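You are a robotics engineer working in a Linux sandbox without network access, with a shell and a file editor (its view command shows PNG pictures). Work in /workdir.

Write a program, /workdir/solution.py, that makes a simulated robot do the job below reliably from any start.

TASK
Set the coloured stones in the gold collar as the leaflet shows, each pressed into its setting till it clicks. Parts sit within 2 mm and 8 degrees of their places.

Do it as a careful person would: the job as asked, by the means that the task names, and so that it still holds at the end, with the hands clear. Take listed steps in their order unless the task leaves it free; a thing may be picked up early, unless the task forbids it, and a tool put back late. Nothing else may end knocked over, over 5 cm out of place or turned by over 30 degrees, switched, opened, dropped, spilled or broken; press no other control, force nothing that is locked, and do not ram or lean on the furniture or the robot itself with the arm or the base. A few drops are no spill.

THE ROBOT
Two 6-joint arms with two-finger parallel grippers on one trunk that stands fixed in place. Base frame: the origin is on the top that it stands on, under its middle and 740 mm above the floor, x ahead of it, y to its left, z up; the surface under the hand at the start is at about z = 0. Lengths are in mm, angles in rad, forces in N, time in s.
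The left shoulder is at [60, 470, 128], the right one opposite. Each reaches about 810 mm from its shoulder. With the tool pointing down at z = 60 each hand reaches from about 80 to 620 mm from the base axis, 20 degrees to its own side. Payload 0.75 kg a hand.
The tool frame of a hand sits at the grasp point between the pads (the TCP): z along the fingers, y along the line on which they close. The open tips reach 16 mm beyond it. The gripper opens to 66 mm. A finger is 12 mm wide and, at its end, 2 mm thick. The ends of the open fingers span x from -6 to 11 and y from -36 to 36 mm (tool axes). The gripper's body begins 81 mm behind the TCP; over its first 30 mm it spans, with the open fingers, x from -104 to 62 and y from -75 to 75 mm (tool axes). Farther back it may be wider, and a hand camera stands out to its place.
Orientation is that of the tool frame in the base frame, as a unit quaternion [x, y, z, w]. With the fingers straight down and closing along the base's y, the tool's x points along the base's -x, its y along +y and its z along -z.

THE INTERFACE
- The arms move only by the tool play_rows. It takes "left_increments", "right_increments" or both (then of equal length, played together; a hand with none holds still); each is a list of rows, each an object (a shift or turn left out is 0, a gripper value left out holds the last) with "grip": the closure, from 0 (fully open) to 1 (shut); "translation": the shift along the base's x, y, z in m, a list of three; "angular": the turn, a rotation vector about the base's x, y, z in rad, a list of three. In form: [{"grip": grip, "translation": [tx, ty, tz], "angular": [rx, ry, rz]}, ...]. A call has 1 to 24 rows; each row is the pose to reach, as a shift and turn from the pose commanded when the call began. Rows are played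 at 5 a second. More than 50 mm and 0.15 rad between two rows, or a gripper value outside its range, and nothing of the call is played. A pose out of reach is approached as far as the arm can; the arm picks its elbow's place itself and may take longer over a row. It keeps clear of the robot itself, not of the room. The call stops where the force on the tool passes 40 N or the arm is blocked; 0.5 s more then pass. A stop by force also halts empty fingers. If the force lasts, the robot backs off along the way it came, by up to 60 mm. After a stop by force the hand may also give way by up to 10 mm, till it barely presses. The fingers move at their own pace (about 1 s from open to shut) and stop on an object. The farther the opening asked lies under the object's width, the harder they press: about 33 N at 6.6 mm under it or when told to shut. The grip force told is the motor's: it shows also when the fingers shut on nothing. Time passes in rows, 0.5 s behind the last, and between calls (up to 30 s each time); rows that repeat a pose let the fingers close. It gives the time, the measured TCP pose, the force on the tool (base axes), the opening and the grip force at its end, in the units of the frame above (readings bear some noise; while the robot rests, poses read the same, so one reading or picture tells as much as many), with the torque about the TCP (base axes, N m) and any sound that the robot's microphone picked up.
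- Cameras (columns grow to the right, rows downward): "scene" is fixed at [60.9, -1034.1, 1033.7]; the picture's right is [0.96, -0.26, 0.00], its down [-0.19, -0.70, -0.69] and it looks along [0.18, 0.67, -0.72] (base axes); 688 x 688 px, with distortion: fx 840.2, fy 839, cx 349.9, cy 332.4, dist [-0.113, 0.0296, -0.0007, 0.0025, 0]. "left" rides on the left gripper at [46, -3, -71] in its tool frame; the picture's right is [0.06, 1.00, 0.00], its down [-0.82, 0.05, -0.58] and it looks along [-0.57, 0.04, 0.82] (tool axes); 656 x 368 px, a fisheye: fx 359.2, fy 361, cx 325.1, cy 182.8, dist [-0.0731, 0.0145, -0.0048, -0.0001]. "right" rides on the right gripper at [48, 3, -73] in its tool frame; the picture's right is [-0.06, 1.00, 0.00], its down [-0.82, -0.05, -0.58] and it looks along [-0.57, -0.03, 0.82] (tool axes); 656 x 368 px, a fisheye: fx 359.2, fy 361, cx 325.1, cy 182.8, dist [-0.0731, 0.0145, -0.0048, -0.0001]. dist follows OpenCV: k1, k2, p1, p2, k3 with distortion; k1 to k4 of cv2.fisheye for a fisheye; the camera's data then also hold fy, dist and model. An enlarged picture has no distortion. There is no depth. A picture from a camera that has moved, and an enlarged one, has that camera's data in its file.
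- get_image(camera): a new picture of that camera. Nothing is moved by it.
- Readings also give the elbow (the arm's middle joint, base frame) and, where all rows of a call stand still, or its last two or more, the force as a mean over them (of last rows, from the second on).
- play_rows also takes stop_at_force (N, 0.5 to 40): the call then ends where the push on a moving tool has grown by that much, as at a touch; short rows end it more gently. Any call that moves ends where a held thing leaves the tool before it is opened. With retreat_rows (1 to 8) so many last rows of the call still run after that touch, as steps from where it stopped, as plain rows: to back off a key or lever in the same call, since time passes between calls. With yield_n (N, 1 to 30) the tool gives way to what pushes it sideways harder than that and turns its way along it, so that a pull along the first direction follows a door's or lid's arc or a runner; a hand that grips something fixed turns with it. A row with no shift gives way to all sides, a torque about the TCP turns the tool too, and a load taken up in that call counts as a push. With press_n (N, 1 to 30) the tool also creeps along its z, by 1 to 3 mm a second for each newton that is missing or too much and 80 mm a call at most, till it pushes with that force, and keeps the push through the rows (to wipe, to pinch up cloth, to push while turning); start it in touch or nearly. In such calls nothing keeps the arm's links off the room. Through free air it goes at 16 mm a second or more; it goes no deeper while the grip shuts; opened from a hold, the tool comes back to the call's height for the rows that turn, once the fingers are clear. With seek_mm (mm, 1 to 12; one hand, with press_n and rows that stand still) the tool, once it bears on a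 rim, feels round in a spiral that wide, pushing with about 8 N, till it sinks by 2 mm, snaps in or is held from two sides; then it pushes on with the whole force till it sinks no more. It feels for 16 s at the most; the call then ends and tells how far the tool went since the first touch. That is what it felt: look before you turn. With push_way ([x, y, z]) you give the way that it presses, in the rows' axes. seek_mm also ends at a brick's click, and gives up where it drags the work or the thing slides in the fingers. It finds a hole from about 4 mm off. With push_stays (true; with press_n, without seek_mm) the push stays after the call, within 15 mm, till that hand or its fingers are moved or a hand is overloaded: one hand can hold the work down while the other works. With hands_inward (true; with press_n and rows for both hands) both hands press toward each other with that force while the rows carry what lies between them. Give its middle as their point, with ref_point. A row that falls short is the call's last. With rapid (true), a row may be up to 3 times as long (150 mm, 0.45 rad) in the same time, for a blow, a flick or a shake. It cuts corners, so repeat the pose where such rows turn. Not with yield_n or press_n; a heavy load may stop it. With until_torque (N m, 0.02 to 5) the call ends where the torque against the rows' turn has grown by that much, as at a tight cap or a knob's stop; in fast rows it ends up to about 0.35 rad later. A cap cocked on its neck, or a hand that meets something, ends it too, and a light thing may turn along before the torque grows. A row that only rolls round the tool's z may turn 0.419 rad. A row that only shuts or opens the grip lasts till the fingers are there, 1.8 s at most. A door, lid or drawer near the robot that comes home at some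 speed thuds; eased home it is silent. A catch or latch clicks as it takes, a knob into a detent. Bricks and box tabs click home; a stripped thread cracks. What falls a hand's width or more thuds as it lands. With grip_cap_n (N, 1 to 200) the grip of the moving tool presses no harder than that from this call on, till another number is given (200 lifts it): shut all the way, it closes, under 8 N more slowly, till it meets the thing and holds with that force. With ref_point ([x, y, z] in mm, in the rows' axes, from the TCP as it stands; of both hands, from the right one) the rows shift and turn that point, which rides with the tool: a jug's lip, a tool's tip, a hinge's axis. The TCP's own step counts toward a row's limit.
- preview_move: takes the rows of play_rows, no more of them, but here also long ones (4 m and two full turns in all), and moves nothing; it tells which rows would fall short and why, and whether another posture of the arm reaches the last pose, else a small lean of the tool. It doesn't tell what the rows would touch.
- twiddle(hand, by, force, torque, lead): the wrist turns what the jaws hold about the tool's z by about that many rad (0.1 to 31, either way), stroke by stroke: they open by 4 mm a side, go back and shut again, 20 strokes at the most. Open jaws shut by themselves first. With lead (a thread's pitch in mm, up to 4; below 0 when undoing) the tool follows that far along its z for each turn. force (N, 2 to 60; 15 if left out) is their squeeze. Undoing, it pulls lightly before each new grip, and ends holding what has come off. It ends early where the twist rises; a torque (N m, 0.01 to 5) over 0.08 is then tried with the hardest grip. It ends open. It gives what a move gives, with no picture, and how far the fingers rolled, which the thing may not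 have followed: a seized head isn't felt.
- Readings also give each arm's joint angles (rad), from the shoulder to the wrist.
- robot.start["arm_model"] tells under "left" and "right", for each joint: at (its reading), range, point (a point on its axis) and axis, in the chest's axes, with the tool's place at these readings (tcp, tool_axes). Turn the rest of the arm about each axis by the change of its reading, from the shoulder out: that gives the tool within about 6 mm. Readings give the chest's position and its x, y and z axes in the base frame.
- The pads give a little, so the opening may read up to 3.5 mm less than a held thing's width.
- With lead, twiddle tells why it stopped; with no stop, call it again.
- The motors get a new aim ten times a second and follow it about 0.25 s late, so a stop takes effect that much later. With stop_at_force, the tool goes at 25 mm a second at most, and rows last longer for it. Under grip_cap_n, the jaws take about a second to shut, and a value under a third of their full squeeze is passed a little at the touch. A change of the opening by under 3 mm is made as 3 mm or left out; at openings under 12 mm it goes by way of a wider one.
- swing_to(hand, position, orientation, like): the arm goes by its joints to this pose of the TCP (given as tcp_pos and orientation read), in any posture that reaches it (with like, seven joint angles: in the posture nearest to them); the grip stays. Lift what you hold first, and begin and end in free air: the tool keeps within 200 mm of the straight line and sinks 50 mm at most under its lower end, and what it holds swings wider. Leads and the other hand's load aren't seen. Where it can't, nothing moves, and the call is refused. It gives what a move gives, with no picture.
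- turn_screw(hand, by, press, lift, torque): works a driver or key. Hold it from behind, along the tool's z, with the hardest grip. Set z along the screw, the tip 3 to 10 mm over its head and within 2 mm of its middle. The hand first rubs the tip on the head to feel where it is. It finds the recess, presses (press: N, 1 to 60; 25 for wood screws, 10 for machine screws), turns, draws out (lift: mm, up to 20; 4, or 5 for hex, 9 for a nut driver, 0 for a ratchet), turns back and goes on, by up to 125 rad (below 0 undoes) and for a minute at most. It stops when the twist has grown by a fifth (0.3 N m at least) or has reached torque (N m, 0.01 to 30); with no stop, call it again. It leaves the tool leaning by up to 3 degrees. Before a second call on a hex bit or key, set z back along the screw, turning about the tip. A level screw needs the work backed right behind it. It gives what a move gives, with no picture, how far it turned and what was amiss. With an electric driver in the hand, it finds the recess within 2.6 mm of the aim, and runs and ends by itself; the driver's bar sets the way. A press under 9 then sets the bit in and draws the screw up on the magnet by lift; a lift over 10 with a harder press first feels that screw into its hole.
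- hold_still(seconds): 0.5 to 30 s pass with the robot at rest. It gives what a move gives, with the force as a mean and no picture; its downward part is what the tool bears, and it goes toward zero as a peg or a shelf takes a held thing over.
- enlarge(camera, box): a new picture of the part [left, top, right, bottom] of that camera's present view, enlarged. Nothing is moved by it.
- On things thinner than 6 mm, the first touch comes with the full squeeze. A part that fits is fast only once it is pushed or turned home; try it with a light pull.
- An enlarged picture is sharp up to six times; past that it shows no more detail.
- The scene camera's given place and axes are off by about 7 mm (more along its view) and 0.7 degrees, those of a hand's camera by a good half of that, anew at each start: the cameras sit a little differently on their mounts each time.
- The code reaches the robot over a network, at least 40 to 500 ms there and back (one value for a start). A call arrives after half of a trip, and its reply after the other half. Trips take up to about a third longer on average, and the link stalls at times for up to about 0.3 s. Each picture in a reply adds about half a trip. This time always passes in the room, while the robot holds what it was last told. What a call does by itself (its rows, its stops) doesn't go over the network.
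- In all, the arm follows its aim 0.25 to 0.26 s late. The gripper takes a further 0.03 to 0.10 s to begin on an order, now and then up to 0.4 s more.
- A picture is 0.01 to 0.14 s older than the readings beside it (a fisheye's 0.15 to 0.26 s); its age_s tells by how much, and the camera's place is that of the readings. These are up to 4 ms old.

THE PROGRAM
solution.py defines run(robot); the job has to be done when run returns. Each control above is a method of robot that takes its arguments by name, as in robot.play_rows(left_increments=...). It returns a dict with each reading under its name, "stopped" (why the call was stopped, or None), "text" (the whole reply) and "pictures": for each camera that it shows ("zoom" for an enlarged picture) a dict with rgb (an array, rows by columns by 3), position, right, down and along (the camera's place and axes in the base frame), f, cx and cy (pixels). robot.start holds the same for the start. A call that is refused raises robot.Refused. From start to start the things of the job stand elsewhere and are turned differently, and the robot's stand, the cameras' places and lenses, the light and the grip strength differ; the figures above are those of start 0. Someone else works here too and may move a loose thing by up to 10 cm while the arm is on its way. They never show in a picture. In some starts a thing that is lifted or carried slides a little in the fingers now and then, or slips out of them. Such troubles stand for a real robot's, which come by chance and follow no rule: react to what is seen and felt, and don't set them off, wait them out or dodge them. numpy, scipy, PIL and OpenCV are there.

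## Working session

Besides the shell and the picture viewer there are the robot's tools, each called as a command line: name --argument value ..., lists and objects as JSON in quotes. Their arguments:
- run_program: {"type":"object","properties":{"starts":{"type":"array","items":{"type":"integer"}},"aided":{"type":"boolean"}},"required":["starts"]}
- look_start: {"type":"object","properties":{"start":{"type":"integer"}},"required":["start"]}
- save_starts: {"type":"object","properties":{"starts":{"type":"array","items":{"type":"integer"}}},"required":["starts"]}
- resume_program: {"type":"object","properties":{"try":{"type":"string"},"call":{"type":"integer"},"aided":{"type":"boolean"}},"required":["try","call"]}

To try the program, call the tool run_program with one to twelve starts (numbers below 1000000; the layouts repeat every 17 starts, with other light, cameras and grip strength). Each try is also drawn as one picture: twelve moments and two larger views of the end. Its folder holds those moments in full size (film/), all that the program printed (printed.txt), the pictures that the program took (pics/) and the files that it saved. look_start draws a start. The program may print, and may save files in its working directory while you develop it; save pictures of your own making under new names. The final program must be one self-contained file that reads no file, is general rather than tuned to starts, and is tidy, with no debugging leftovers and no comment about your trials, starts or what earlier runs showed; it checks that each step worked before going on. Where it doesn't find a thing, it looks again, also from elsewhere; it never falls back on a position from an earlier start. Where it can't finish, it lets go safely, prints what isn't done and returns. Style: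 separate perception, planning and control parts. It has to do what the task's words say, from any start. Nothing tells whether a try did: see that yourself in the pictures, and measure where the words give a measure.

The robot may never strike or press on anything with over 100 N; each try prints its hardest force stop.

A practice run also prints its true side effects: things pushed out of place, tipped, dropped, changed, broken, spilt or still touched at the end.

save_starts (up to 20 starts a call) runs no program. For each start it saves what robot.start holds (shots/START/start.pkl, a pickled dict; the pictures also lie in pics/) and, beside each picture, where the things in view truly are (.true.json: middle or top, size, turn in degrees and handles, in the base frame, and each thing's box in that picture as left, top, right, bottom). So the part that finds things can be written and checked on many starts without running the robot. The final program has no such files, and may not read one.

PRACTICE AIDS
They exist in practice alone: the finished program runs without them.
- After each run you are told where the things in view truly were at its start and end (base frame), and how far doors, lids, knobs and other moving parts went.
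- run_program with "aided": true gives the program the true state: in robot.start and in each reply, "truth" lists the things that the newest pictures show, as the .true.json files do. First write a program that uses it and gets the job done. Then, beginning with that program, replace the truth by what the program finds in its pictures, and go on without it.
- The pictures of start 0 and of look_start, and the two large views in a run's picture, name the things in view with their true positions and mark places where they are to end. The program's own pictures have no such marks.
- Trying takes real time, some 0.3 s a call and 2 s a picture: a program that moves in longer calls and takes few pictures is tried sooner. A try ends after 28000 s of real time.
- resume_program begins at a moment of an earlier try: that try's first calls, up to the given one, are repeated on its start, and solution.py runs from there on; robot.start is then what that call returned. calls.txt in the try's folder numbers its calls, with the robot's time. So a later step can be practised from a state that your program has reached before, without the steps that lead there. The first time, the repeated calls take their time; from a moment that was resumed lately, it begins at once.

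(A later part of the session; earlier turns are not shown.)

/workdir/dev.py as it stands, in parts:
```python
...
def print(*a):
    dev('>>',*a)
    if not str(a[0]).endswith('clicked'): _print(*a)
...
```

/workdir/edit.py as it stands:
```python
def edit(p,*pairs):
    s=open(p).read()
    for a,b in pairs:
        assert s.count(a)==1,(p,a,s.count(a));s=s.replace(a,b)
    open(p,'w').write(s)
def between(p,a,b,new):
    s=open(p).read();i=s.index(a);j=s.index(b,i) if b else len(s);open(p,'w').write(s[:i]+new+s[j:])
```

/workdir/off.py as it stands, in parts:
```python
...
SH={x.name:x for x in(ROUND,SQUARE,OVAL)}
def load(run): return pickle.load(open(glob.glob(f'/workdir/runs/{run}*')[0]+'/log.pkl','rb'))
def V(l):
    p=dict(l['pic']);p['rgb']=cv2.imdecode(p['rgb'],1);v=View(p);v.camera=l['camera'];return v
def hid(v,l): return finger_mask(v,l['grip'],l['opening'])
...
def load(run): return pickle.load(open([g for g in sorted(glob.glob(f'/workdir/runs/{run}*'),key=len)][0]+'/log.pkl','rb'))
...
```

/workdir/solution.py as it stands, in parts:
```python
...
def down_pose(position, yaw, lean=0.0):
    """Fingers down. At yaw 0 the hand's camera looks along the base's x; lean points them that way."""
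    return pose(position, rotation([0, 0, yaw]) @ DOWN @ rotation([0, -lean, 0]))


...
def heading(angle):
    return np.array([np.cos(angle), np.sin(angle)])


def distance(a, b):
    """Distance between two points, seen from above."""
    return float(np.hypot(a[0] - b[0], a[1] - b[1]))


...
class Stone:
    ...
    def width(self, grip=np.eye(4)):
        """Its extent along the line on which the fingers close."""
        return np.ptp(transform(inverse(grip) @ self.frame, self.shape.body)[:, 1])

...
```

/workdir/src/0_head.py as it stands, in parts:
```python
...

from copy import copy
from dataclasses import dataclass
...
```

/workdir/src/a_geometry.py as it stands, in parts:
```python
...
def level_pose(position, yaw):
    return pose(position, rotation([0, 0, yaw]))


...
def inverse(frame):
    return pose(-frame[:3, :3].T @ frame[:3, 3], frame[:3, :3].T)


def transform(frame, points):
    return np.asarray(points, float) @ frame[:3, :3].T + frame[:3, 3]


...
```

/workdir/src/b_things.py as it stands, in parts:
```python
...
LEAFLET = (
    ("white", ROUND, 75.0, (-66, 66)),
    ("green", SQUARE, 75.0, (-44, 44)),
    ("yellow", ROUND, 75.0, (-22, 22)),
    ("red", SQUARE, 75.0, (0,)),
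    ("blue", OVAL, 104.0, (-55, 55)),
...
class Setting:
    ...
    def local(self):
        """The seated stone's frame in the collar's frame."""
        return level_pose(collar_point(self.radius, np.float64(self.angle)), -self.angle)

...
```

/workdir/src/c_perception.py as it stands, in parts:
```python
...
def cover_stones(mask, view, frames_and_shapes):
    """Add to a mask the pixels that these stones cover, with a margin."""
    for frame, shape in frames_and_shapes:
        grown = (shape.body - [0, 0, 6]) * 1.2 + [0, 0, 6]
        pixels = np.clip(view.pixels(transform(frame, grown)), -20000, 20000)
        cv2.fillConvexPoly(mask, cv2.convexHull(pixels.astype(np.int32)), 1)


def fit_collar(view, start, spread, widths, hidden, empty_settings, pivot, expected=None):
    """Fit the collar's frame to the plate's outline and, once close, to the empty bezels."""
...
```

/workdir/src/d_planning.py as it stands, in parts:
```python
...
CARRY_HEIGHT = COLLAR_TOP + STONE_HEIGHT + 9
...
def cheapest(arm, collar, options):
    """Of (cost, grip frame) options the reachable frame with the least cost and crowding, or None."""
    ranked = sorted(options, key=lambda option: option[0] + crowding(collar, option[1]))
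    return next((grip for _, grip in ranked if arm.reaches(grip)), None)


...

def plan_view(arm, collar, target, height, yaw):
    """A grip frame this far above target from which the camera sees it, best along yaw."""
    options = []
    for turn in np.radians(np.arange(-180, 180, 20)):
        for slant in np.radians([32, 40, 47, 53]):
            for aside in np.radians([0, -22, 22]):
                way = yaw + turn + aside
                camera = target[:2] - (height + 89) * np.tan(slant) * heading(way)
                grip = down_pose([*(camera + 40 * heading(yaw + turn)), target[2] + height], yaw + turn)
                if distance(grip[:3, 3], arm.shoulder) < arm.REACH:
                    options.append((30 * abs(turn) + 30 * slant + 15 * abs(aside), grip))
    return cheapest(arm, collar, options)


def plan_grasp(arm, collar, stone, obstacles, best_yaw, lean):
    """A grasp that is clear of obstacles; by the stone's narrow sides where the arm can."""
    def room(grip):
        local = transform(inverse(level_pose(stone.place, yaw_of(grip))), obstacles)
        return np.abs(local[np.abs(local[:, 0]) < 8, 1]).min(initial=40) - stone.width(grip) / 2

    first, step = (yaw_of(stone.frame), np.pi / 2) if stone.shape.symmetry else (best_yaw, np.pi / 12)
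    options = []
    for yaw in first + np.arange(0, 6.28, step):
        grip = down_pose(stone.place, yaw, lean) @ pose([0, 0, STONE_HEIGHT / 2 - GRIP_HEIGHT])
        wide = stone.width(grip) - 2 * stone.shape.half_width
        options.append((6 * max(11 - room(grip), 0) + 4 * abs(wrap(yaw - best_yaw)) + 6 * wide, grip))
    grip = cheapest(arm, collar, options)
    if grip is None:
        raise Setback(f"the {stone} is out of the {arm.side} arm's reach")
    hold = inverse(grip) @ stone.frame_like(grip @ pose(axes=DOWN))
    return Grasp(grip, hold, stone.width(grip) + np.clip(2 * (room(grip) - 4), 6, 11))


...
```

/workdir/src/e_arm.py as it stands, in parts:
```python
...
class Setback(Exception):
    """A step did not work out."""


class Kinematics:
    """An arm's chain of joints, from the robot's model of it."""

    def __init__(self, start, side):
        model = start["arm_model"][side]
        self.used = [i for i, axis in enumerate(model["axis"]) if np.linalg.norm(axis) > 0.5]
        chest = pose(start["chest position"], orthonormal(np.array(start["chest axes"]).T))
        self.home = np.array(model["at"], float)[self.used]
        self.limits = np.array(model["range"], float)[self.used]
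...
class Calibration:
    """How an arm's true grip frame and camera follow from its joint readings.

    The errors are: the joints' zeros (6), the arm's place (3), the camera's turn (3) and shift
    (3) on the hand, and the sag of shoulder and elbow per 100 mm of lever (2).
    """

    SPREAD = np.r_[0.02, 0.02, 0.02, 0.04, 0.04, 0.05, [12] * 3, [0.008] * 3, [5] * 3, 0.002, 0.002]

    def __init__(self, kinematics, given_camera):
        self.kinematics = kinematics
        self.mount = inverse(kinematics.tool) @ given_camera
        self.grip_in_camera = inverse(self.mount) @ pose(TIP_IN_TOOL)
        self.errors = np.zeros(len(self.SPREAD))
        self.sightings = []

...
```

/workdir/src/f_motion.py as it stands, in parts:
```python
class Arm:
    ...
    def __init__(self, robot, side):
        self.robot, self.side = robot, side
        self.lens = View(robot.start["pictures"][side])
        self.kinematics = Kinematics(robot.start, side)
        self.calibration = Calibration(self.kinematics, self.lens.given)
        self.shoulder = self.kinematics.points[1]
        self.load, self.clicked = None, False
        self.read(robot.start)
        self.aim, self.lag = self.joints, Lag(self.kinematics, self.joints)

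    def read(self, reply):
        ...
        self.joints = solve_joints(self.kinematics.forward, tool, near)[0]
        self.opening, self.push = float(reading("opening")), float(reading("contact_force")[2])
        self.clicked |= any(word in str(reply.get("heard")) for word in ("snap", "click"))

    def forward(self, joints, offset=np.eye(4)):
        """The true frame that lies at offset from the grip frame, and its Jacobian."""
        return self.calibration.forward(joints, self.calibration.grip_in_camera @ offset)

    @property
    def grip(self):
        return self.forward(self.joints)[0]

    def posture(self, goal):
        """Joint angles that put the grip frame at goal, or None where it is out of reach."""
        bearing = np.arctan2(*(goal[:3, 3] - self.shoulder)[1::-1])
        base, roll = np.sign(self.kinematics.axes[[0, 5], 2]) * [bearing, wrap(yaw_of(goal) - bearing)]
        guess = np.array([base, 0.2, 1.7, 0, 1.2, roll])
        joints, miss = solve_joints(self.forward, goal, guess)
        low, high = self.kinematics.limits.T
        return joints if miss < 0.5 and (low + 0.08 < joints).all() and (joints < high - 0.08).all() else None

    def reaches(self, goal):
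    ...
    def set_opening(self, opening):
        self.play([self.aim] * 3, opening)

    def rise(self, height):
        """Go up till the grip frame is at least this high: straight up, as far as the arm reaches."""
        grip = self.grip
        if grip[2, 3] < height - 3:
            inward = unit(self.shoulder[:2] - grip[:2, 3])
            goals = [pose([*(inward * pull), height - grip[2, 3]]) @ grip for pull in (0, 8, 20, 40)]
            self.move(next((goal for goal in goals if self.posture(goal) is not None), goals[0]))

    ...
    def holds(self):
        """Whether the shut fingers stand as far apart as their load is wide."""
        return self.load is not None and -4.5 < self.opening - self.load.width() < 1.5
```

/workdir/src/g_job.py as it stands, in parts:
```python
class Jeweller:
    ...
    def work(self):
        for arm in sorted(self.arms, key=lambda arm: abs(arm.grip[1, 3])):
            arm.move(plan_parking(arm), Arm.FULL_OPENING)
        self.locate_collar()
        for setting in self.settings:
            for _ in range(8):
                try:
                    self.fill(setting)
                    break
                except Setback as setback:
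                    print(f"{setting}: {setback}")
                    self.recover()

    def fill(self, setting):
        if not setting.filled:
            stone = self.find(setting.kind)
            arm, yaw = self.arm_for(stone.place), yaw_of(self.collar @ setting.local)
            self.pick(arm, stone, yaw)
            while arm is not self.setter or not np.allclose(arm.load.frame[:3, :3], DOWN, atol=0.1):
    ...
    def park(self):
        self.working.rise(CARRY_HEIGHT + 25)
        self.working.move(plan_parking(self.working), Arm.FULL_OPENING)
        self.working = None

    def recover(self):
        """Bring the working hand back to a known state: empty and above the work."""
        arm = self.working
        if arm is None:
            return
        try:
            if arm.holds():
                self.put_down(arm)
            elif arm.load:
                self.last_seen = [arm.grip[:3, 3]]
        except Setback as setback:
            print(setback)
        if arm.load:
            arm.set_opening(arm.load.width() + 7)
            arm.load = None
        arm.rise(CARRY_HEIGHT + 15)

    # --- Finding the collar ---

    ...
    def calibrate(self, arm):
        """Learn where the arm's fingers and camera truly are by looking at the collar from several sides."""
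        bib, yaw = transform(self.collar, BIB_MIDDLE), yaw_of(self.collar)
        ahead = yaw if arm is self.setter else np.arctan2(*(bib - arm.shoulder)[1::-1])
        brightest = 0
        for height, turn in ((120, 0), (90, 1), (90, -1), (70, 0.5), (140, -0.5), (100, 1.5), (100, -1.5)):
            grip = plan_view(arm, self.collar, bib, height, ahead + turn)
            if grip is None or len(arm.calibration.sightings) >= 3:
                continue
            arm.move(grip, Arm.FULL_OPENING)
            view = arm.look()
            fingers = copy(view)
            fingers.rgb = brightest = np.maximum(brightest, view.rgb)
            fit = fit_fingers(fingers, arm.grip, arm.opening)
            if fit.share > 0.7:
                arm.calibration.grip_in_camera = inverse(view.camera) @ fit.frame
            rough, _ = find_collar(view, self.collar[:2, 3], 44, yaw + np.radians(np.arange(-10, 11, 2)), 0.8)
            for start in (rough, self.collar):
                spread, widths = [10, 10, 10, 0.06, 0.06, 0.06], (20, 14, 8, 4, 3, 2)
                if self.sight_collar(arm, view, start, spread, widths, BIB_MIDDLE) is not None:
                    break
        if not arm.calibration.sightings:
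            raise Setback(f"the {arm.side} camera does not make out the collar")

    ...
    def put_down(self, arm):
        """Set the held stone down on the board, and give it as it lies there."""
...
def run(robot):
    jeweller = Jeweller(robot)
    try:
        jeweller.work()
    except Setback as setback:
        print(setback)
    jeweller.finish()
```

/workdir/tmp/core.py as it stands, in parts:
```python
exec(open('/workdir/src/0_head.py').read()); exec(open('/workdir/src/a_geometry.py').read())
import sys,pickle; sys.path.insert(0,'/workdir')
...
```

View /workdir/tmp/m.png

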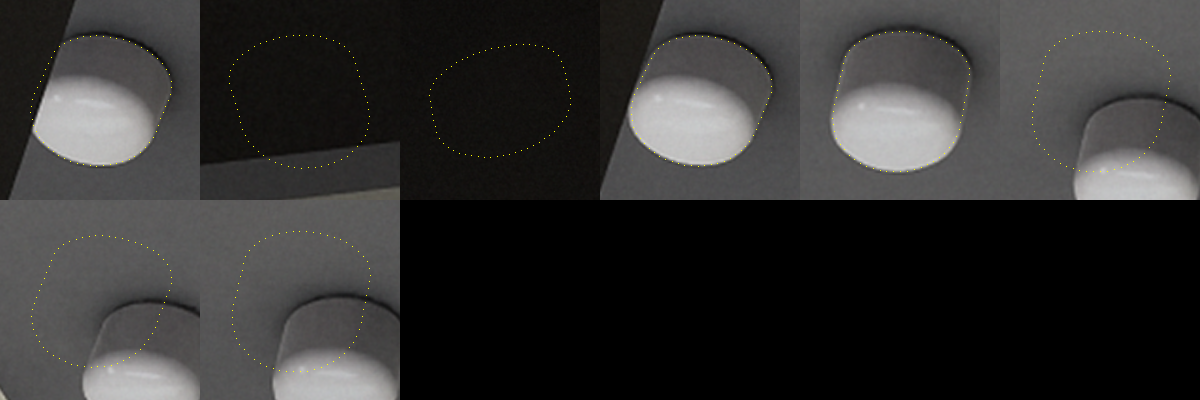

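```bash
cd /workdir && python - <<'EOF'
from edit import *
edit('src/e_arm.py',
('[12] * 3, [0.008] * 3','20, 20, 12, [0.008] * 3'))
edit('src/f_motion.py',
('''        self.shoulder = self.kinematics.points[1]
''',''),
('''    @property
    def grip(self):''','''    @property
    def shoulder(self):
        return self.kinematics.points[1] + self.calibration.errors[6:9]

    @property
    def grip(self):'''))
between('src/d_planning.py','def plan_view','def plan_grasp','''def plan_view(arm, collar, target, height, yaw):
    """A grip frame this far above target from which the camera sees it, best along yaw."""
    options = []
    for turn in np.radians(np.arange(-180, 180, 15)):
        for slant in np.radians([16, 24, 32, 40, 47, 53]):
            place = target[:2] + (40 - (height + 89) * np.tan(slant)) * heading(yaw + turn)
            if distance(place, arm.shoulder) < arm.REACH:
                cost = 30 * abs(turn) + 30 * abs(slant - 0.5)
                options.append((cost, down_pose([*place, target[2] + height], yaw + turn)))
    return cheapest(arm, collar, options)


''')
edit('src/g_job.py',
('self.collar[:2, 3], 44, yaw','self.collar[:2, 3], 56, yaw'),
('''        try:
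            if arm.holds():
                self.put_down(arm)
            elif arm.load:
                self.last_seen = [arm.grip[:3, 3]]
        except Setback as setback:
            print(setback)
        if arm.load:
            arm.set_opening(arm.load.width() + 7)
            arm.load = None
        arm.rise(CARRY_HEIGHT + 15)
''','''        with reported():
            if arm.holds():
                self.put_down(arm)
        if arm.load:
            self.last_seen, opening, arm.load = [arm.grip[:3, 3]], arm.load.width() + 7, None
            with reported():
                arm.set_opening(opening)
        with reported():
            arm.rise(CARRY_HEIGHT + 15)
'''),
('''        try:
            self.recover()
            if self.working:
                self.park()
        except Setback as setback:
            print(setback)
''','''        self.recover()
        if self.working:
            with reported():
                self.park()
'''),
('''    try:
        jeweller.work()
    except Setback as setback:
        print(setback)
''','''    with reported():
        jeweller.work()
'''))
edit('src/e_arm.py',('''    """A step did not work out."""
''','''    """A step did not work out."""


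@contextmanager
def reported():
    """Print a setback and go on."""
    try:
        yield
    except Setback as setback:
        print(setback)
'''))
edit('src/0_head.py',('from copy import copy','from contextlib import contextmanager\nfrom copy import copy'))
EOF
./build.sh dev.py && python -c "import ast;ast.parse(open('solution.py').read())" && ls shots/0 shots/0/pics && python - <<'EOF'
import json
for s in range(17):
    T=json.load(open(f'/workdir/shots/{s}/pics/000_scene.true.json'))
    T=T if isinstance(T,list) else T.get('things',T)
    print(s,[(t['name'],[round(x) for x in t.get('centre',t.get('top'))[:2]],round(t.get('yaw',0))) for t in T if not t['name'].endswith('stone') and ('tray' in t['name'] or 'collar' in t['name'])][:4])
EOF
```

```text
shots/0:
pics
start.pkl

shots/0/pics:
000_left.json
000_left.png
000_left.true.json
000_right.json
000_right.png
000_right.true.json
000_scene.json
000_scene.png
000_scene.true.json
0 [('stone tray', [286, -431], -100)]
1 [('stone tray', [249, -332], -115)]
2 []
3 [('stone tray', [276, -410], -85)]
4 []
5 [('stone tray', [309, -330], -59)]
6 [('stone tray', [338, 195], -83), ('stone tray', [315, -335], -89)]
7 []
8 []
9 []
10 []
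11 []
12 [('stone tray', [281, -424], -88)]
13 []
14 []
15 []
16 []
```

run_program --starts '[6,7,9,4]' --aided true

```text
start 6: the program ran to its end; ended at 1218 s after 787 calls; force stops 0; side effects: none; picture: runs/017_start6/film.png
truly, at the start (base frame, mm): white round stone middle [344.0, -296.0, 10.0], turned -80.0 degrees; green square stone middle [305.0, 231.0, 10.0], turned 97.0 degrees; yellow round stone middle [362.0, 238.0, 10.0], turned 34.0 degrees; red square stone middle [372.0, -334.0, 10.0], turned -47.0 degrees; yellow round stone middle [286.0, -297.0, 10.0], turned -11.0 degrees; green square stone middle [314.0, 153.0, 10.0], turned 92.0 degrees; white round stone middle [345.0, -374.0, 10.0], turned 72.0 degrees; blue oval stone middle [372.0, 160.0, 10.0], turned 69.0 degrees; teal oval stone middle [395.0, 202.0, 10.0], turned -12.0 degrees; red oval stone middle [338.0, 195.0, 10.0], turned 6.0 degrees; red oval stone middle [258.0, -336.0, 10.0], turned 33.0 degrees; teal oval stone middle [282.0, 188.0, 10.0], turned -72.0 degrees; blue oval stone middle [287.0, -375.0, 10.0], turned 11.0 degrees; stone tray middle [338.0, 195.0, 6.0], turned -83.0 degrees; stone tray middle [315.0, -335.0, 6.0], turned -89.0 degrees; leaflet middle [592.0, -76.0, 133.0], turned -98.0 degrees
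truly, at the end (base frame, mm): white round stone middle [284.0, -1.0, 27.0], turned -68.0 degrees; green square stone middle [261.0, -18.0, 27.0], turned 134.0 degrees; yellow round stone middle [245.0, -42.0, 27.0], turned 34.0 degrees; red square stone middle [240.0, -70.0, 27.0], turned 180.0 degrees; yellow round stone middle [245.0, -98.0, 27.0], turned -11.0 degrees; green square stone middle [261.0, -122.0, 27.0], turned 134.0 degrees; white round stone middle [284.0, -139.0, 27.0], turned 58.0 degrees; blue oval stone middle [255.0, 15.0, 27.0], turned 34.0 degrees; teal oval stone middle [228.0, -13.0, 27.0], turned -127.0 degrees; red oval stone middle [213.0, -50.0, 27.0], turned 79.0 degrees; red oval stone middle [213.0, -90.0, 27.0], turned 99.0 degrees; teal oval stone middle [228.0, -127.0, 27.0], turned -57.0 degrees; blue oval stone middle [255.0, -155.0, 27.0], turned -34.0 degrees; red ladybird earring middle [344.0, 446.0, 5.0], turned -132.0 degrees; red ladybird earring middle [271.0, 449.0, 5.0], turned -129.0 degrees; white ladybird earring middle [338.0, 379.0, 5.0], turned -102.0 degrees
yellow round stone at +22 degrees: the stone met the bezel's rim
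yellow round stone at +22 degrees: the stone met the bezel's rim
teal oval stone at +33 degrees: the stone met the bezel's rim
teal oval stone at +33 degrees: the stone met the bezel's rim
teal oval stone at +33 degrees: the stone met the bezel's rim
teal oval stone at +33 degrees: the stone does not sit well in the fingers
red oval stone at +11 degrees: the stone met the bezel's rim
red oval stone at +11 degrees: the stone met the bezel's rim
red oval stone at +11 degrees: the stone met the bezel's rim
red oval stone at +11 degrees: the stone met the bezel's rim
red oval stone at +11 degrees: the stone met the bezel's rim
red oval stone at +11 degrees: the stone met the bezel's rim
red oval stone at +11 degrees: the stone does not go into its setting
All stones are set and have clicked.

start 7: the program ran to its end; ended at 1811 s after 1303 calls; force stops 1, the hardest at 41 N; side effects: none; picture: runs/017_start7/film.png
truly, at the start (base frame, mm): white round stone middle [305.0, -282.0, 10.0], turned -74.0 degrees; green square stone middle [367.0, 237.0, 10.0], turned 87.0 degrees; yellow round stone middle [425.0, 234.0, 10.0], turned 25.0 degrees; red square stone middle [338.0, -317.0, 10.0], turned -40.0 degrees; yellow round stone middle [248.0, -290.0, 10.0], turned -4.0 degrees; green square stone middle [363.0, 159.0, 10.0], turned 82.0 degrees; white round stone middle [315.0, -360.0, 10.0], turned 79.0 degrees; blue oval stone middle [421.0, 157.0, 10.0], turned 59.0 degrees; teal oval stone middle [451.0, 194.0, 10.0], turned -22.0 degrees; red oval stone middle [394.0, 197.0, 10.0], turned -4.0 degrees; red oval stone middle [225.0, -332.0, 10.0], turned 39.0 degrees; teal oval stone middle [337.0, 200.0, 10.0], turned -82.0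 degrees; blue oval stone middle [258.0, -367.0, 10.0], turned 17.0 degrees; white ladybird earring middle [409.0, 447.0, 5.0], turned -48.0 degrees; red ladybird earring middle [344.0, 446.0, 5.0], turned -132.0 degrees; green ladybird earring middle [412.0, 373.0, 5.0], turned -109.0 degrees
truly, at the end (base frame, mm): white round stone middle [304.0, -93.0, 26.0], turned -27.0 degrees; green square stone middle [261.0, -18.0, 27.0], turned 47.0 degrees; yellow round stone middle [245.0, -42.0, 27.0], turned 25.0 degrees; red square stone middle [240.0, -70.0, 27.0], turned 90.0 degrees; yellow round stone middle [245.0, -98.0, 27.0], turned -11.0 degrees; green square stone middle [261.0, -122.0, 27.0], turned 44.0 degrees; white round stone middle [284.0, -139.0, 27.0], turned 73.0 degrees; blue oval stone middle [255.0, 15.0, 27.0], turned 38.0 degrees; teal oval stone middle [228.0, -13.0, 27.0], turned -118.0 degrees; red oval stone middle [213.0, -50.0, 27.0], turned 82.0 degrees; red oval stone middle [213.0, -90.0, 27.0], turned 101.0 degrees; teal oval stone middle [228.0, -127.0, 27.0], turned -57.0 degrees; blue oval stone middle [255.0, -155.0, 27.0], turned -33.0 degrees; red ladybird earring middle [271.0, 449.0, 5.0], turned -129.0 degrees; red ladybird earring middle [344.0, 446.0, 5.0], turned -132.0 degrees; white ladybird earring middle [339.0, 379.0, 5.0], turned -102.0 degrees
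white round stone at -66 degrees: the stone does not sit in its setting
white round stone at +66 degrees: no such stone was found
white round stone at +66 degrees: no such stone was found
white round stone at +66 degrees: no such stone was found
white round stone at +66 degrees: no such stone was found
white round stone at +66 degrees: no such stone was found
white round stone at +66 degrees: no such stone was found
white round stone at +66 degrees: no such stone was found
white round stone at +66 degrees: no such stone was found
green square stone at +44 degrees: the stone met the bezel's rim
blue oval stone at +55 degrees: the stone met the bezel's rim
teal oval stone at +33 degrees: no click was heard
teal oval stone at +33 degrees: the right arm was stopped: stopped in row 2 (right hand): the force on the tool passed its limit at 41 N (the readings are from after the stop); the commanded pose is now the measured one
red oval stone at +11 degrees: the stone does not sit well in the fingers
Not done: white round stone at +66 degrees

start 9: the program ran to its end; ended at 1083 s after 745 calls; force stops 0; side effects: none; picture: runs/017_start9/film.png
truly, at the start (base frame, mm): white round stone middle [208.0, -259.0, 10.0], turned -97.0 degrees; green square stone middle [307.0, 249.0, 10.0], turned 62.0 degrees; yellow round stone middle [358.0, 222.0, 10.0], turned -1.0 degrees; red square stone middle [225.0, -304.0, 10.0], turned -63.0 degrees; yellow round stone middle [152.0, -244.0, 10.0], turned -27.0 degrees; green square stone middle [270.0, 181.0, 10.0], turned 57.0 degrees; white round stone middle [187.0, -334.0, 10.0], turned 56.0 degrees; blue oval stone middle [322.0, 153.0, 10.0], turned 34.0 degrees; teal oval stone middle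 [365.0, 174.0, 10.0], turned -47.0 degrees; red oval stone middle [314.0, 201.0, 10.0], turned -29.0 degrees; red oval stone middle [115.0, -274.0, 10.0], turned 16.0 degrees; teal oval stone middle [264.0, 228.0, 10.0], turned -107.0 degrees; blue oval stone middle [131.0, -319.0, 10.0], turned -6.0 degrees; white ladybird earring middle [409.0, 447.0, 5.0], turned -48.0 degrees; red ladybird earring middle [344.0, 446.0, 5.0], turned -132.0 degrees; green ladybird earring middle [412.0, 373.0, 5.0], turned -109.0 degrees
truly, at the end (base frame, mm): white round stone middle [284.0, -2.0, 27.0], turned -98.0 degrees; green square stone middle [261.0, -18.0, 27.0], turned 46.0 degrees; yellow round stone middle [245.0, -42.0, 27.0], turned -3.0 degrees; red square stone middle [240.0, -70.0, 27.0], turned -91.0 degrees; yellow round stone middle [245.0, -98.0, 27.0], turned -30.0 degrees; green square stone middle [261.0, -122.0, 27.0], turned 44.0 degrees; white round stone middle [284.0, -139.0, 27.0], turned 56.0 degrees; blue oval stone middle [255.0, 15.0, 27.0], turned 31.0 degrees; teal oval stone middle [228.0, -127.0, 27.0], turned -56.0 degrees; red oval stone middle [213.0, -90.0, 27.0], turned -79.0 degrees; red oval stone middle [213.0, -50.0, 27.0], turned 77.0 degrees; teal oval stone middle [228.0, -13.0, 27.0], turned -126.0 degrees; blue oval stone middle [255.0, -155.0, 27.0], turned -36.0 degrees; red ladybird earring middle [271.0, 449.0, 5.0], turned -129.0 degrees; red ladybird earring middle [344.0, 446.0, 5.0], turned -132.0 degrees; white ladybird earring middle [339.0, 379.0, 5.0], turned -102.0 degrees
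teal oval stone at -33 degrees: the stone met the bezel's rim
teal oval stone at -33 degrees: the stone met the bezel's rim
teal oval stone at -33 degrees: the stone met the bezel's rim
teal oval stone at -33 degrees: the stone met the bezel's rim
teal oval stone at +33 degrees: the stone met the bezel's rim
teal oval stone at +33 degrees: the stone met the bezel's rim
teal oval stone at +33 degrees: the stone met the bezel's rim
teal oval stone at +33 degrees: the stone met the bezel's rim
teal oval stone at +33 degrees: the stone met the bezel's rim
teal oval stone at +33 degrees: the stone met the bezel's rim
teal oval stone at +33 degrees: the stone does not go into its setting
All stones are set and have clicked.

start 4: the program ran to its end; ended at 1352 s after 901 calls; force stops 0; side effects: none; picture: runs/017_start4/film.png
truly, at the start (base frame, mm): white round stone middle [359.0, -316.0, 10.0], turned -88.0 degrees; green square stone middle [241.0, 258.0, 10.0], turned 65.0 degrees; yellow round stone middle [294.0, 234.0, 10.0], turned 3.0 degrees; red square stone middle [382.0, -358.0, 10.0], turned -55.0 degrees; yellow round stone middle [301.0, -309.0, 10.0], turned -18.0 degrees; green square stone middle [208.0, 187.0, 10.0], turned 61.0 degrees; white round stone middle [350.0, -394.0, 10.0], turned 65.0 degrees; blue oval stone middle [261.0, 163.0, 10.0], turned 37.0 degrees; teal oval stone middle [303.0, 186.0, 10.0], turned -44.0 degrees; red oval stone middle [251.0, 210.0, 10.0], turned -26.0 degrees; red oval stone middle [269.0, -345.0, 10.0], turned 25.0 degrees; teal oval stone middle [199.0, 234.0, 10.0], turned -104.0 degrees; blue oval stone middle [292.0, -387.0, 10.0], turned 3.0 degrees; white ladybird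 earring middle [409.0, 447.0, 5.0], turned -48.0 degrees; red ladybird earring middle [344.0, 446.0, 5.0], turned -132.0 degrees; green ladybird earring middle [412.0, 373.0, 5.0], turned -109.0 degrees
truly, at the end (base frame, mm): white round stone middle [284.0, -2.0, 27.0], turned -58.0 degrees; green square stone middle [261.0, -18.0, 27.0], turned 44.0 degrees; yellow round stone middle [245.0, -42.0, 27.0], turned 15.0 degrees; red square stone middle [240.0, -70.0, 27.0], turned 179.0 degrees; yellow round stone middle [245.0, -98.0, 27.0], turned -15.0 degrees; green square stone middle [261.0, -122.0, 27.0], turned 134.0 degrees; white round stone middle [284.0, -139.0, 27.0], turned 51.0 degrees; blue oval stone middle [255.0, 15.0, 27.0], turned 33.0 degrees; teal oval stone middle [228.0, -127.0, 27.0], turned -55.0 degrees; red oval stone middle [213.0, -50.0, 27.0], turned -102.0 degrees; red oval stone middle [213.0, -90.0, 27.0], turned 103.0 degrees; teal oval stone middle [228.0, -13.0, 27.0], turned -124.0 degrees; blue oval stone middle [255.0, -155.0, 27.0], turned -33.0 degrees; red ladybird earring middle [344.0, 446.0, 5.0], turned -132.0 degrees; white ladybird earring middle [339.0, 379.0, 5.0], turned -102.0 degrees; green ladybird earring middle [207.0, 451.0, 5.0], turned -127.0 degrees
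white round stone at -66 degrees: the stone met the bezel's rim
green square stone at -44 degrees: the stone met the bezel's rim
green square stone at -44 degrees: the stone met the bezel's rim
green square stone at -44 degrees: the stone met the bezel's rim
green square stone at -44 degrees: the stone met the bezel's rim
green square stone at -44 degrees: the stone met the bezel's rim
green square stone at -44 degrees: the stone met the bezel's rim
green square stone at -44 degrees: the stone does not go into its setting
green square stone at -44 degrees: the stone met the bezel's rim
green square stone at +44 degrees: the stone met the bezel's rim
green square stone at +44 degrees: the stone met the bezel's rim
green square stone at +44 degrees: the stone met the bezel's rim
green square stone at +44 degrees: the stone met the bezel's rim
yellow round stone at +22 degrees: the stone met the bezel's rim
yellow round stone at +22 degrees: the stone met the bezel's rim
yellow round stone at +22 degrees: the stone met the bezel's rim
yellow round stone at +22 degrees: the stone met the bezel's rim
yellow round stone at +22 degrees: the stone met the bezel's rim
yellow round stone at +22 degrees: the stone met the bezel's rim
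yellow round stone at +22 degrees: the stone does not go into its setting
All stones are set and have clicked.
```

```bash
cd /workdir && grep -E "lowered|BIAS|lined|>>|  load|  collar|fingers" runs/017_start4/dev.txt | cut -c1-150 | head -120
```

```text
  fingers [-2.57 -0.16 -7.23] 0.86
  collar [  3.26 -12.87   6.21  -1.63  -1.53   0.53] 545 0.75
  fingers [-0.04  0.   -0.05] 1.0
  collar [-0.31 -3.08 -0.22 -0.32 -0.12 -0.05] 562 0.71
  fingers [-0.02  0.01 -0.02] 1.0
  collar [ 0.33  1.08 -0.01 -0.07  0.28 -0.09] 619 0.79
  load [ 0.94 -0.03  0.24] [-0.01  0.    0.02] 31 0.86
  collar [ 0.66 -2.04  0.12  0.19  0.31 -0.03] 186 0.7
  lined [-0.38  0.04  0.  ] call 40
  lowered 12.2 [ 0.08 -0.41  3.91] 12.7 insert
>> white round stone at -66 degrees: the stone met the bezel's rim
  load [-0.02 -0.01  0.  ] [-0.01  0.    0.01] 30 0.83
  collar [-0.06 -0.42  0.08  0.18  0.17 -0.11] 192 0.72
  lined [-0.84 -0.5   0.  ] call 59
  lowered 11.0 [1.63 0.29 2.57] 4.1 insert
  BIAS round [0.46 0.08 1.6 ]
  lined [ 0.77 -0.19  0.  ] call 67
  lowered 8.4 [ 1.11  0.66 14.71] 8.1 press_home
>> white round stone at -66 degrees: clicked
  load [0.22 0.   0.35] [0.01 0.   0.1 ] 30 0.79
  collar [ 0.66  0.2   0.12 -0.14  0.19  0.07] 204 0.76
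  lined [0.23 0.32 0.  ] call 92
  lowered 9.9 [0.87 0.   2.61] 8.4 insert
  BIAS round [0.7  0.17 1.81]
  lined [0.04 0.69 0.  ] call 100
  lowered 7.4 [ 0.52  0.18 14.58] 12.8 press_home
>> white round stone at +66 degrees: clicked
  fingers [-3.48 -2.8   4.13] 0.98
  collar [ 4.43 -3.29 -7.55  1.51 -2.07 -2.54] 600 0.79
  fingers [ 0.13  0.04 -0.1 ] 0.98
  collar [-2.21 -3.27  0.48 -0.79 -0.55 -0.04] 472 0.75
  fingers [-0.   -0.01  0.02] 0.98
  collar [-0.48 -1.27  0.8   0.08  0.48 -0.13] 553 0.78
  lowered 6.3 [-45.97  24.87  -3.11] 6.3 put_down
  load [ 0.23 -0.07 -0.08] [-0.   -0.   -0.13] 32 1.0
  collar [ 0.05  0.04  0.32  0.14 -0.16 -0.05] 197 0.69
  lined [ 0.16 -0.11  0.  ] call 163
  lowered 9.7 [0.16 0.4  3.67] 8.8 insert
>> green square stone at -44 degrees: the stone met the bezel's rim
  load [-0.03  0.09  0.08] [-0.   -0.   -0.02] 32 1.0
  collar [ 0.1   0.06  0.22  0.1  -0.1  -0.06] 205 0.7
  lined [0.07 0.09 0.  ] call 179
  lowered 10.9 [0.16 0.05 3.5 ] 13.0 insert
>> green square stone at -44 degrees: the stone met the bezel's rim
  load [-0.01  0.    0.01] [-0.   -0.    0.07] 32 1.0
  collar [-0.02  0.22  0.36  0.08 -0.12 -0.04] 198 0.69
  lined [-0.1   0.03  0.  ] call 192
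  lowered 10.4 [1.8  0.46 3.47] 10.6 insert
>> green square stone at -44 degrees: the stone met the bezel's rim
  load [ 0.01 -0.01 -0.01] [ 0.   -0.   -0.03] 32 1.0
  collar [-0.17  0.2   0.26  0.11 -0.13 -0.03] 206 0.7
  lined [-0.24  0.03  0.  ] call 200
  lowered 10.2 [-1.05  0.72  3.3 ] 12.3 insert
>> green square stone at -44 degrees: the stone met the bezel's rim
  load [-0.01  0.01  0.03] [-0.   -0.   -0.04] 32 1.0
  collar [ 0.11  0.31  0.05  0.05  0.01 -0.02] 200 0.69
  lined [0.16 0.04 0.  ] call 209
  lowered 9.9 [0.07 1.27 3.25] 15.2 insert
>> green square stone at -44 degrees: the stone met the bezel's rim
  load [-0.01  0.    0.02] [ 0.   -0.    0.01] 32 1.0
  collar [-0.22  0.16  0.34  0.09 -0.12 -0.03] 205 0.72
  lined [-0.23 -0.26  0.  ] call 220
  lowered 10.6 [ 0.52 -0.47  3.34] 11.9 insert
>> green square stone at -44 degrees: the stone met the bezel's rim
>> green square stone at -44 degrees: the stone does not go into its setting
  lowered 6.7 [-45.99  23.46  -2.29] 8.0 put_down
  load [ 0.61 -0.01  0.65] [ 0.   -0.   -0.12] 34 1.0
  collar [-0.1   0.07  0.29  0.03 -0.08 -0.02] 208 0.71
  lined [0.19 0.62 0.  ] call 255
  lowered 11.8 [-0.52  0.29  3.57] 10.9 insert
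>> green square stone at -44 degrees: the stone met the bezel's rim
  load [-0.02 -0.06 -0.03] [ 0.   -0.   -0.08] 35 1.0
  collar [-0.06  0.19 -0.    0.09 -0.14 -0.01] 204 0.69
  lined [-0.5 -0.9  0. ] call 274
  lowered 10.6 [1.81 0.29 1.63] 6.7 insert
  BIAS square [ 0.62 -0.19  1.15]
  lined [-0.22  0.44  0.  ] call 282
  lowered 7.5 [ 0.54  0.34 14.67] 7.8 press_home
>> green square stone at -44 degrees: clicked
  lowered 7.7 [-45.88  25.33  -3.08] 5.7 put_down
  load [ 0.13 -0.01  0.11] [-0.   -0.   -0.22] 35 1.0
  collar [-0.09  0.25  0.18 -0.15 -0.23  0.1 ] 234 0.8
  lined [ 0.17 -0.15  0.  ] call 327
  lowered 10.4 [1.18 0.48 3.36] 13.8 insert
>> green square stone at +44 degrees: the stone met the bezel's rim
  load [-0.03  0.02  0.1 ] [ 0.   -0.   -0.06] 35 1.0
  collar [ 0.05  0.31  0.13 -0.12 -0.14  0.06] 235 0.8
  lined [-0.12  0.12  0.  ] call 342
  lowered 11.4 [1.   0.28 3.56] 8.6 insert
>> green square stone at +44 degrees: the stone met the bezel's rim
  load [0.01 0.01 0.01] [ 0.   -0.    0.08] 35 1.0
  collar [ 0.24  0.06  0.16 -0.13 -0.19  0.04] 229 0.77
  lined [-0.25 -0.16  0.  ] call 351
  lowered 8.5 [0.97 0.39 3.33] 9.7 insert
>> green square stone at +44 degrees: the stone met the bezel's rim
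  load [-0.   -0.    0.01] [ 0.   -0.    0.04] 35 1.0
  collar [ 0.3   0.15  0.13 -0.06 -0.11  0.05] 245 0.84
  lined [0.11 0.21 0.  ] call 365
  lowered 10.4 [-1.17  0.47  3.61] 7.1 insert
>> green square stone at +44 degrees: the stone met the bezel's rim
  load [ 0.   -0.    0.01] [ 0.   -0.   -0.02] 35 1.0
  collar [ 0.16 -0.11  0.16 -0.03 -0.02  0.08] 244 0.81
  lined [0.25 0.19 0.  ] call 375
  lowered 9.9 [0.67 0.25 3.08] 11.1 insert
  BIAS square [0.69 0.74 2.88]
  lined [0.17 0.67 0.  ] call 382
  lowered 7.4 [ 0.68  0.41 14.47] 7.3 press_home
>> green square stone at +44 degrees: clicked
  load [ 1.08 -0.1   0.28] [-0.    0.   -0.06] 34 1.0
  collar [-0.07  0.48 -0.11  0.03 -0.14  0.04] 253 0.71
  lined [-0.03 -0.31  0.  ] call 406
  lowered 9.7 [1.18 0.22 2.45] 5.8 insert
  BIAS round [ 0.52 -0.28  1.8 ]
  lined [0.06 0.38 0.  ] call 414
  lowered 7.5 [ 0.11  0.19 14.6 ] 9.4 press_home
>> yellow round stone at -22 degrees: clicked
  lowered 7.5 [-45.67  25.73  -3.24] 6.5 put_down
  load [ 0.3  -0.    0.29] [ 0.    0.   -0.01] 34 1.0
  collar [ 0.11  0.03 -0.07  0.   -0.05  0.02] 273 0.84
  lined [-0.32 -0.18  0.  ] call 467
```

```bash
cd /workdir && head -90 runs/017_start7/dev.txt | cut -c1-170
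```

```text
 [0] call 6 right calibrate 
  fingers [-7.63  1.95  2.13] 0.73
  collar [-4.9   1.97 -6.38 -1.11 -0.71 -0.06] 511 0.71
 [1] call 9 right calibrate 
  fingers [-0.16  0.04  0.03] 1.0
  collar [-0.25  2.36  0.22 -0.29 -0.19  0.02] 557 0.7
 [2] call 12 right calibrate 
  fingers [-0.01  0.03 -0.02] 1.0
  collar [ 1.03  0.12  0.83  0.17 -0.19 -0.09] 608 0.77
 [3] call 19 right survey 
 [4] call 20 right survey 
  rec red [ 349. -324.   10.] ('square', array([ 355.3, -323.2,   -1.3]), 49, 0.0)
  rec red [ 236. -337.   10.] ('oval', array([ 237.5, -336.7,    1.5]), 128, 0.0)
  rec yellow [ 259. -294.   10.] ('round', array([ 259.4, -294.4,    4.9]), 6, 0.03)
  rec blue [ 268. -372.   10.] ('oval', array([ 270.5, -372.9,    1.2]), 107, 0.0)
  rec white [ 328. -366.   10.] ('round', array([ 329.8, -366.2,    0.5]), 1, 0.0)
  rec white [ 319. -288.   10.] ('round', array([ 320.7, -287. ,    0.8]), 2, 0.0)
 [5] call 21 right survey 
 [6] call 24 right sight_stone ('white round stone', [315.0, -360.0, 10.0], 79.0, 0)
  rec white [ 326. -363.   10.] ('round', array([ 326. , -362.9,    5.5]), 0, 0.0)
 [7] call 27 right sight_stone ('white round stone', [315.0, -360.0, 10.0], 79.0, 0)
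  rec white [ 326. -364.   10.] ('round', array([ 325.9, -363.8,    6.1]), 0, 0.0)
  picked white round stone [ 0.21 -0.    3.51] 14.4 call 29
 [8] call 32 right measure_load ('white round stone', [299.0, -108.0, 47.0], 78.0, 1)
  load [-0.51 -0.03  0.63] [-0.    0.    0.01] 29 0.83
 [9] call 34 right insert ('white round stone', [283.0, -139.0, 44.0], 79.0, 1)
  collar [ 0.97  1.24  1.19  0.36  0.35 -0.14] 194 0.69
  lined [-0.29 -0.17  0.  ] call 38
  lowered 10.5 [ 0.34 -0.17  3.4 ] 8.6 insert
    push 9 27.3 False
 [10] call 41 right _lg ('white round stone', [285.0, -139.0, 29.0], 78.0, 0)
  BIAS round [ 0.75 -0.2   2.16]
  lined [ 0.56 -0.4   0.  ] call 46
  lowered 9.1 [ 1.37  0.41 15.68] 10.6 press_home
>> white round stone at -66 degrees: the stone does not sit in its setting
 [11] call 51 right sight_stone ('white round stone', [305.0, -282.0, 10.0], -74.0, 0)
  rec white [ 313. -288.   10.] ('round', array([ 313.5, -288.1,    4.9]), -1, 0.0)
 [12] call 54 right sight_stone ('white round stone', [305.0, -282.0, 10.0], -74.0, 0)
  rec white [ 314. -289.   10.] ('round', array([ 313.6, -288.8,    5.9]), -2, 0.0)
  picked white round stone [ 0.07 -0.    3.44] 14.4 call 56
 [13] call 59 right measure_load ('white round stone', [300.0, -107.0, 47.0], -74.0, 0)
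  load [-0.38 -0.1  -0.06] [-0.   -0.    0.08] 29 0.81
 [14] call 61 right insert ('white round stone', [284.0, -138.0, 45.0], -74.0, 0)
  collar [ 0.17  0.3   0.71  0.26  0.22 -0.1 ] 192 0.66
  move off [-0.45  1.76  5.5   0.57 -0.02 -0.29] insert
  lined [-0.27  0.15  0.  ] call 64
   TEXT 65 ['heard: snap']
  lowered 15.3 [ 2.04 -0.8  11.66] 19.6 insert
    push 20 36.1 True
 [15] call 67 right _lg ('white round stone', [286.0, -137.0, 38.0], -76.0, 1)
  BIAS round [ 2.76 -1.02 10.86]
>> white round stone at -66 degrees: clicked
 [16] call 75 left calibrate 
  fingers [-7.49  2.95  0.56] 0.98
  collar [-16.79  15.3   -0.19  -0.25   5.23   4.18] 650 0.82
 [17] call 78 left calibrate 
  fingers [ 0.04  0.03 -0.09] 0.98
  collar [ 2.31  0.87 -0.64 -0.52  0.38 -0.13] 484 0.74
  move off [-3.29  1.1  -5.21 -0.12  1.53 -0.09] calibrate
 [18] call 81 left calibrate 
  fingers [-0.04  0.    0.1 ] 0.98
  collar [-1.04 -1.68  1.06 -0.28  0.66  0.03] 593 0.8
 [19] call 88 left survey 
 [20] call 89 left survey 
  rec red [405. 189.  10.] ('oval', array([410.6, 189. ,   0.9]), 85, 0.0)
  rec yellow [437. 226.  10.] ('round', array([442.4, 226.8,   1.4]), 4, 0.0)
  rec green [379. 230.  10.] ('square', array([386.1, 231.1,  -1.6]), -4, 0.03)
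  rec green [374. 152.  10.] ('square', array([381.6, 150.7,  -2.5]), -8, 0.0)
  rec teal [348. 192.  10.] ('oval', array([352.2, 192.7,   1.3]), 7, 0.02)
  rec blue [432. 148.  10.] ('oval', array([437.8, 147.2,   0.8]), 148, 0.0)
  move off [ 1.43 -5.45 -0.03 -0.6  -0.77  0.2 ] park
  move off [ 3.86 -1.    1.34 -0.29 -0.94 -0.48] survey
 [21] call 93 right survey 
 [22] call 94 right survey 
  rec red [ 345. -326.   10.] ('square', array([ 355.2, -326.6,   -2.5]), 49, 0.0)
  rec red [ 232. -339.   10.] ('oval', array([ 235.5, -339.7,    1.2]), 129, 0.0)
  rec yellow [ 255. -297.   10.] ('round', array([ 258.7, -297. ,    1.5]), 5, 0.03)
  rec blue [ 264. -375.   10.] ('oval', array([ 269.1, -376.1,    0.5]), 107, 0.0)
 [23] call 97 right survey 
 [24] call 98 right survey 
  rec red [ 347. -324.   10.] ('square', array([ 350.3, -323.9,   -0.6]), 48, 0.0)
  rec red [ 233. -337.   10.] ('oval', array([ 233.2, -336.9,    2.3]), 130, 0.09)
  rec yellow [ 483. -201.   10.] None
  rec yellow [ 482. -244.   10.] None
  rec yellow [ 464. -206.   10.] None
  rec yellow [ 464. -248.   10.] None
  rec yellow [ 257. -294.   10.] ('round', array([ 256.9, -294.3,    3. ]), 4, 0.06)
  rec blue [ 265. -373.   10.] ('oval', array([ 266.4, -373.5,    0.9]), 107, 0.02)
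 [25] call 99 right survey 
  rec teal [ 460. -191.   10.] None
```

```bash
cd /workdir && cat > tmp/t24.py <<'EOF'
exec(open('/workdir/off.py').read())
S=[Setting(c,sh,r,np.radians(a)) for c,sh,r,an in LEAFLET for a in an]
TC=level_pose([314.7,-70.1,21],0)
for run in sys.argv[1:]:
    L,M=load(run);print(run);E={}
    for i,l in enumerate(L):
        if l['tag'] not in('insert','_lg') or not l['load']: continue
        v=V(l);h=hid(v,l);f=l['grip']@l['load'][2];sh=SH[l['load'][1]]
        st=min(S,key=lambda s:distance((l['collar']@s.local)[:3,3],f[:3,3]))
        cover_stones(h,v,[(l['collar']@s.local,s.shape) for s,fl in zip(S,l['filled']) if fl]+[(f,sh)])
        c=fit_collar(v,l['collar'],[2,2,2,.01,.01,.01],(12,8,4,3,2),h,[s for s,fl in zip(S,l['filled']) if not fl],st.local[:3,3]).frame
        T=[t for t in l['truth'] if t['name']==f"{l['load'][0]} {sh.name} stone"]
        est=transform(inverse(c@st.local),f[:3,3])
        if not T: continue
        t=min(T,key=lambda t:distance(t['centre'],f[:3,3]));tr=transform(inverse(TC@st.local),np.array(t['centre'])-[0,0,6])
        E.setdefault(l['tag'],[]).append(est-tr)
        if l['tag']=='_lg': print('  ',i,str(st)[:12],round(np.degrees(st.angle)),'est',est,'true',tr,'tilt',t['tilt'],'gripz',l['load'][2][2,3].round(1), 'gx',l['load'][2][0,3].round(1))
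    for k,e in E.items(): print(k,len(e),np.mean(e,0),np.std(e,0))
EOF
python tmp/t24.py 017_start4 017_start6 017_start7 017_start9 016_start1 016_start12; grep -l seek_mm ex*.py; grep -n seek_mm ex*.py | cut -c1-220
```

```text
017_start4Traceback (most recent call last):
  File "/workdir/tmp/t24.py", line 11, in <module>
    c=fit_collar(v,l['collar'],[2,2,2,.01,.01,.01],(12,8,4,3,2),h,[s for s,fl in zip(S,l['filled']) if not fl],st.local[:3,3]).frame
      ~~~~~~~~~~^^^^^^^^^^^^^^^^^^^^^^^^^^^^^^^^^^^^^^^^^^^^^^^^^^^^^^^^^^^^^^^^^^^^^^^^^^^^^^^^^^^^^^^^^^^^^^^^^^^^^^^^^^^^^^
  File "<string>", line 1468, in g
  File "<string>", line 1470, in <lambda>
NameError: name 'JOB' is not defined
```

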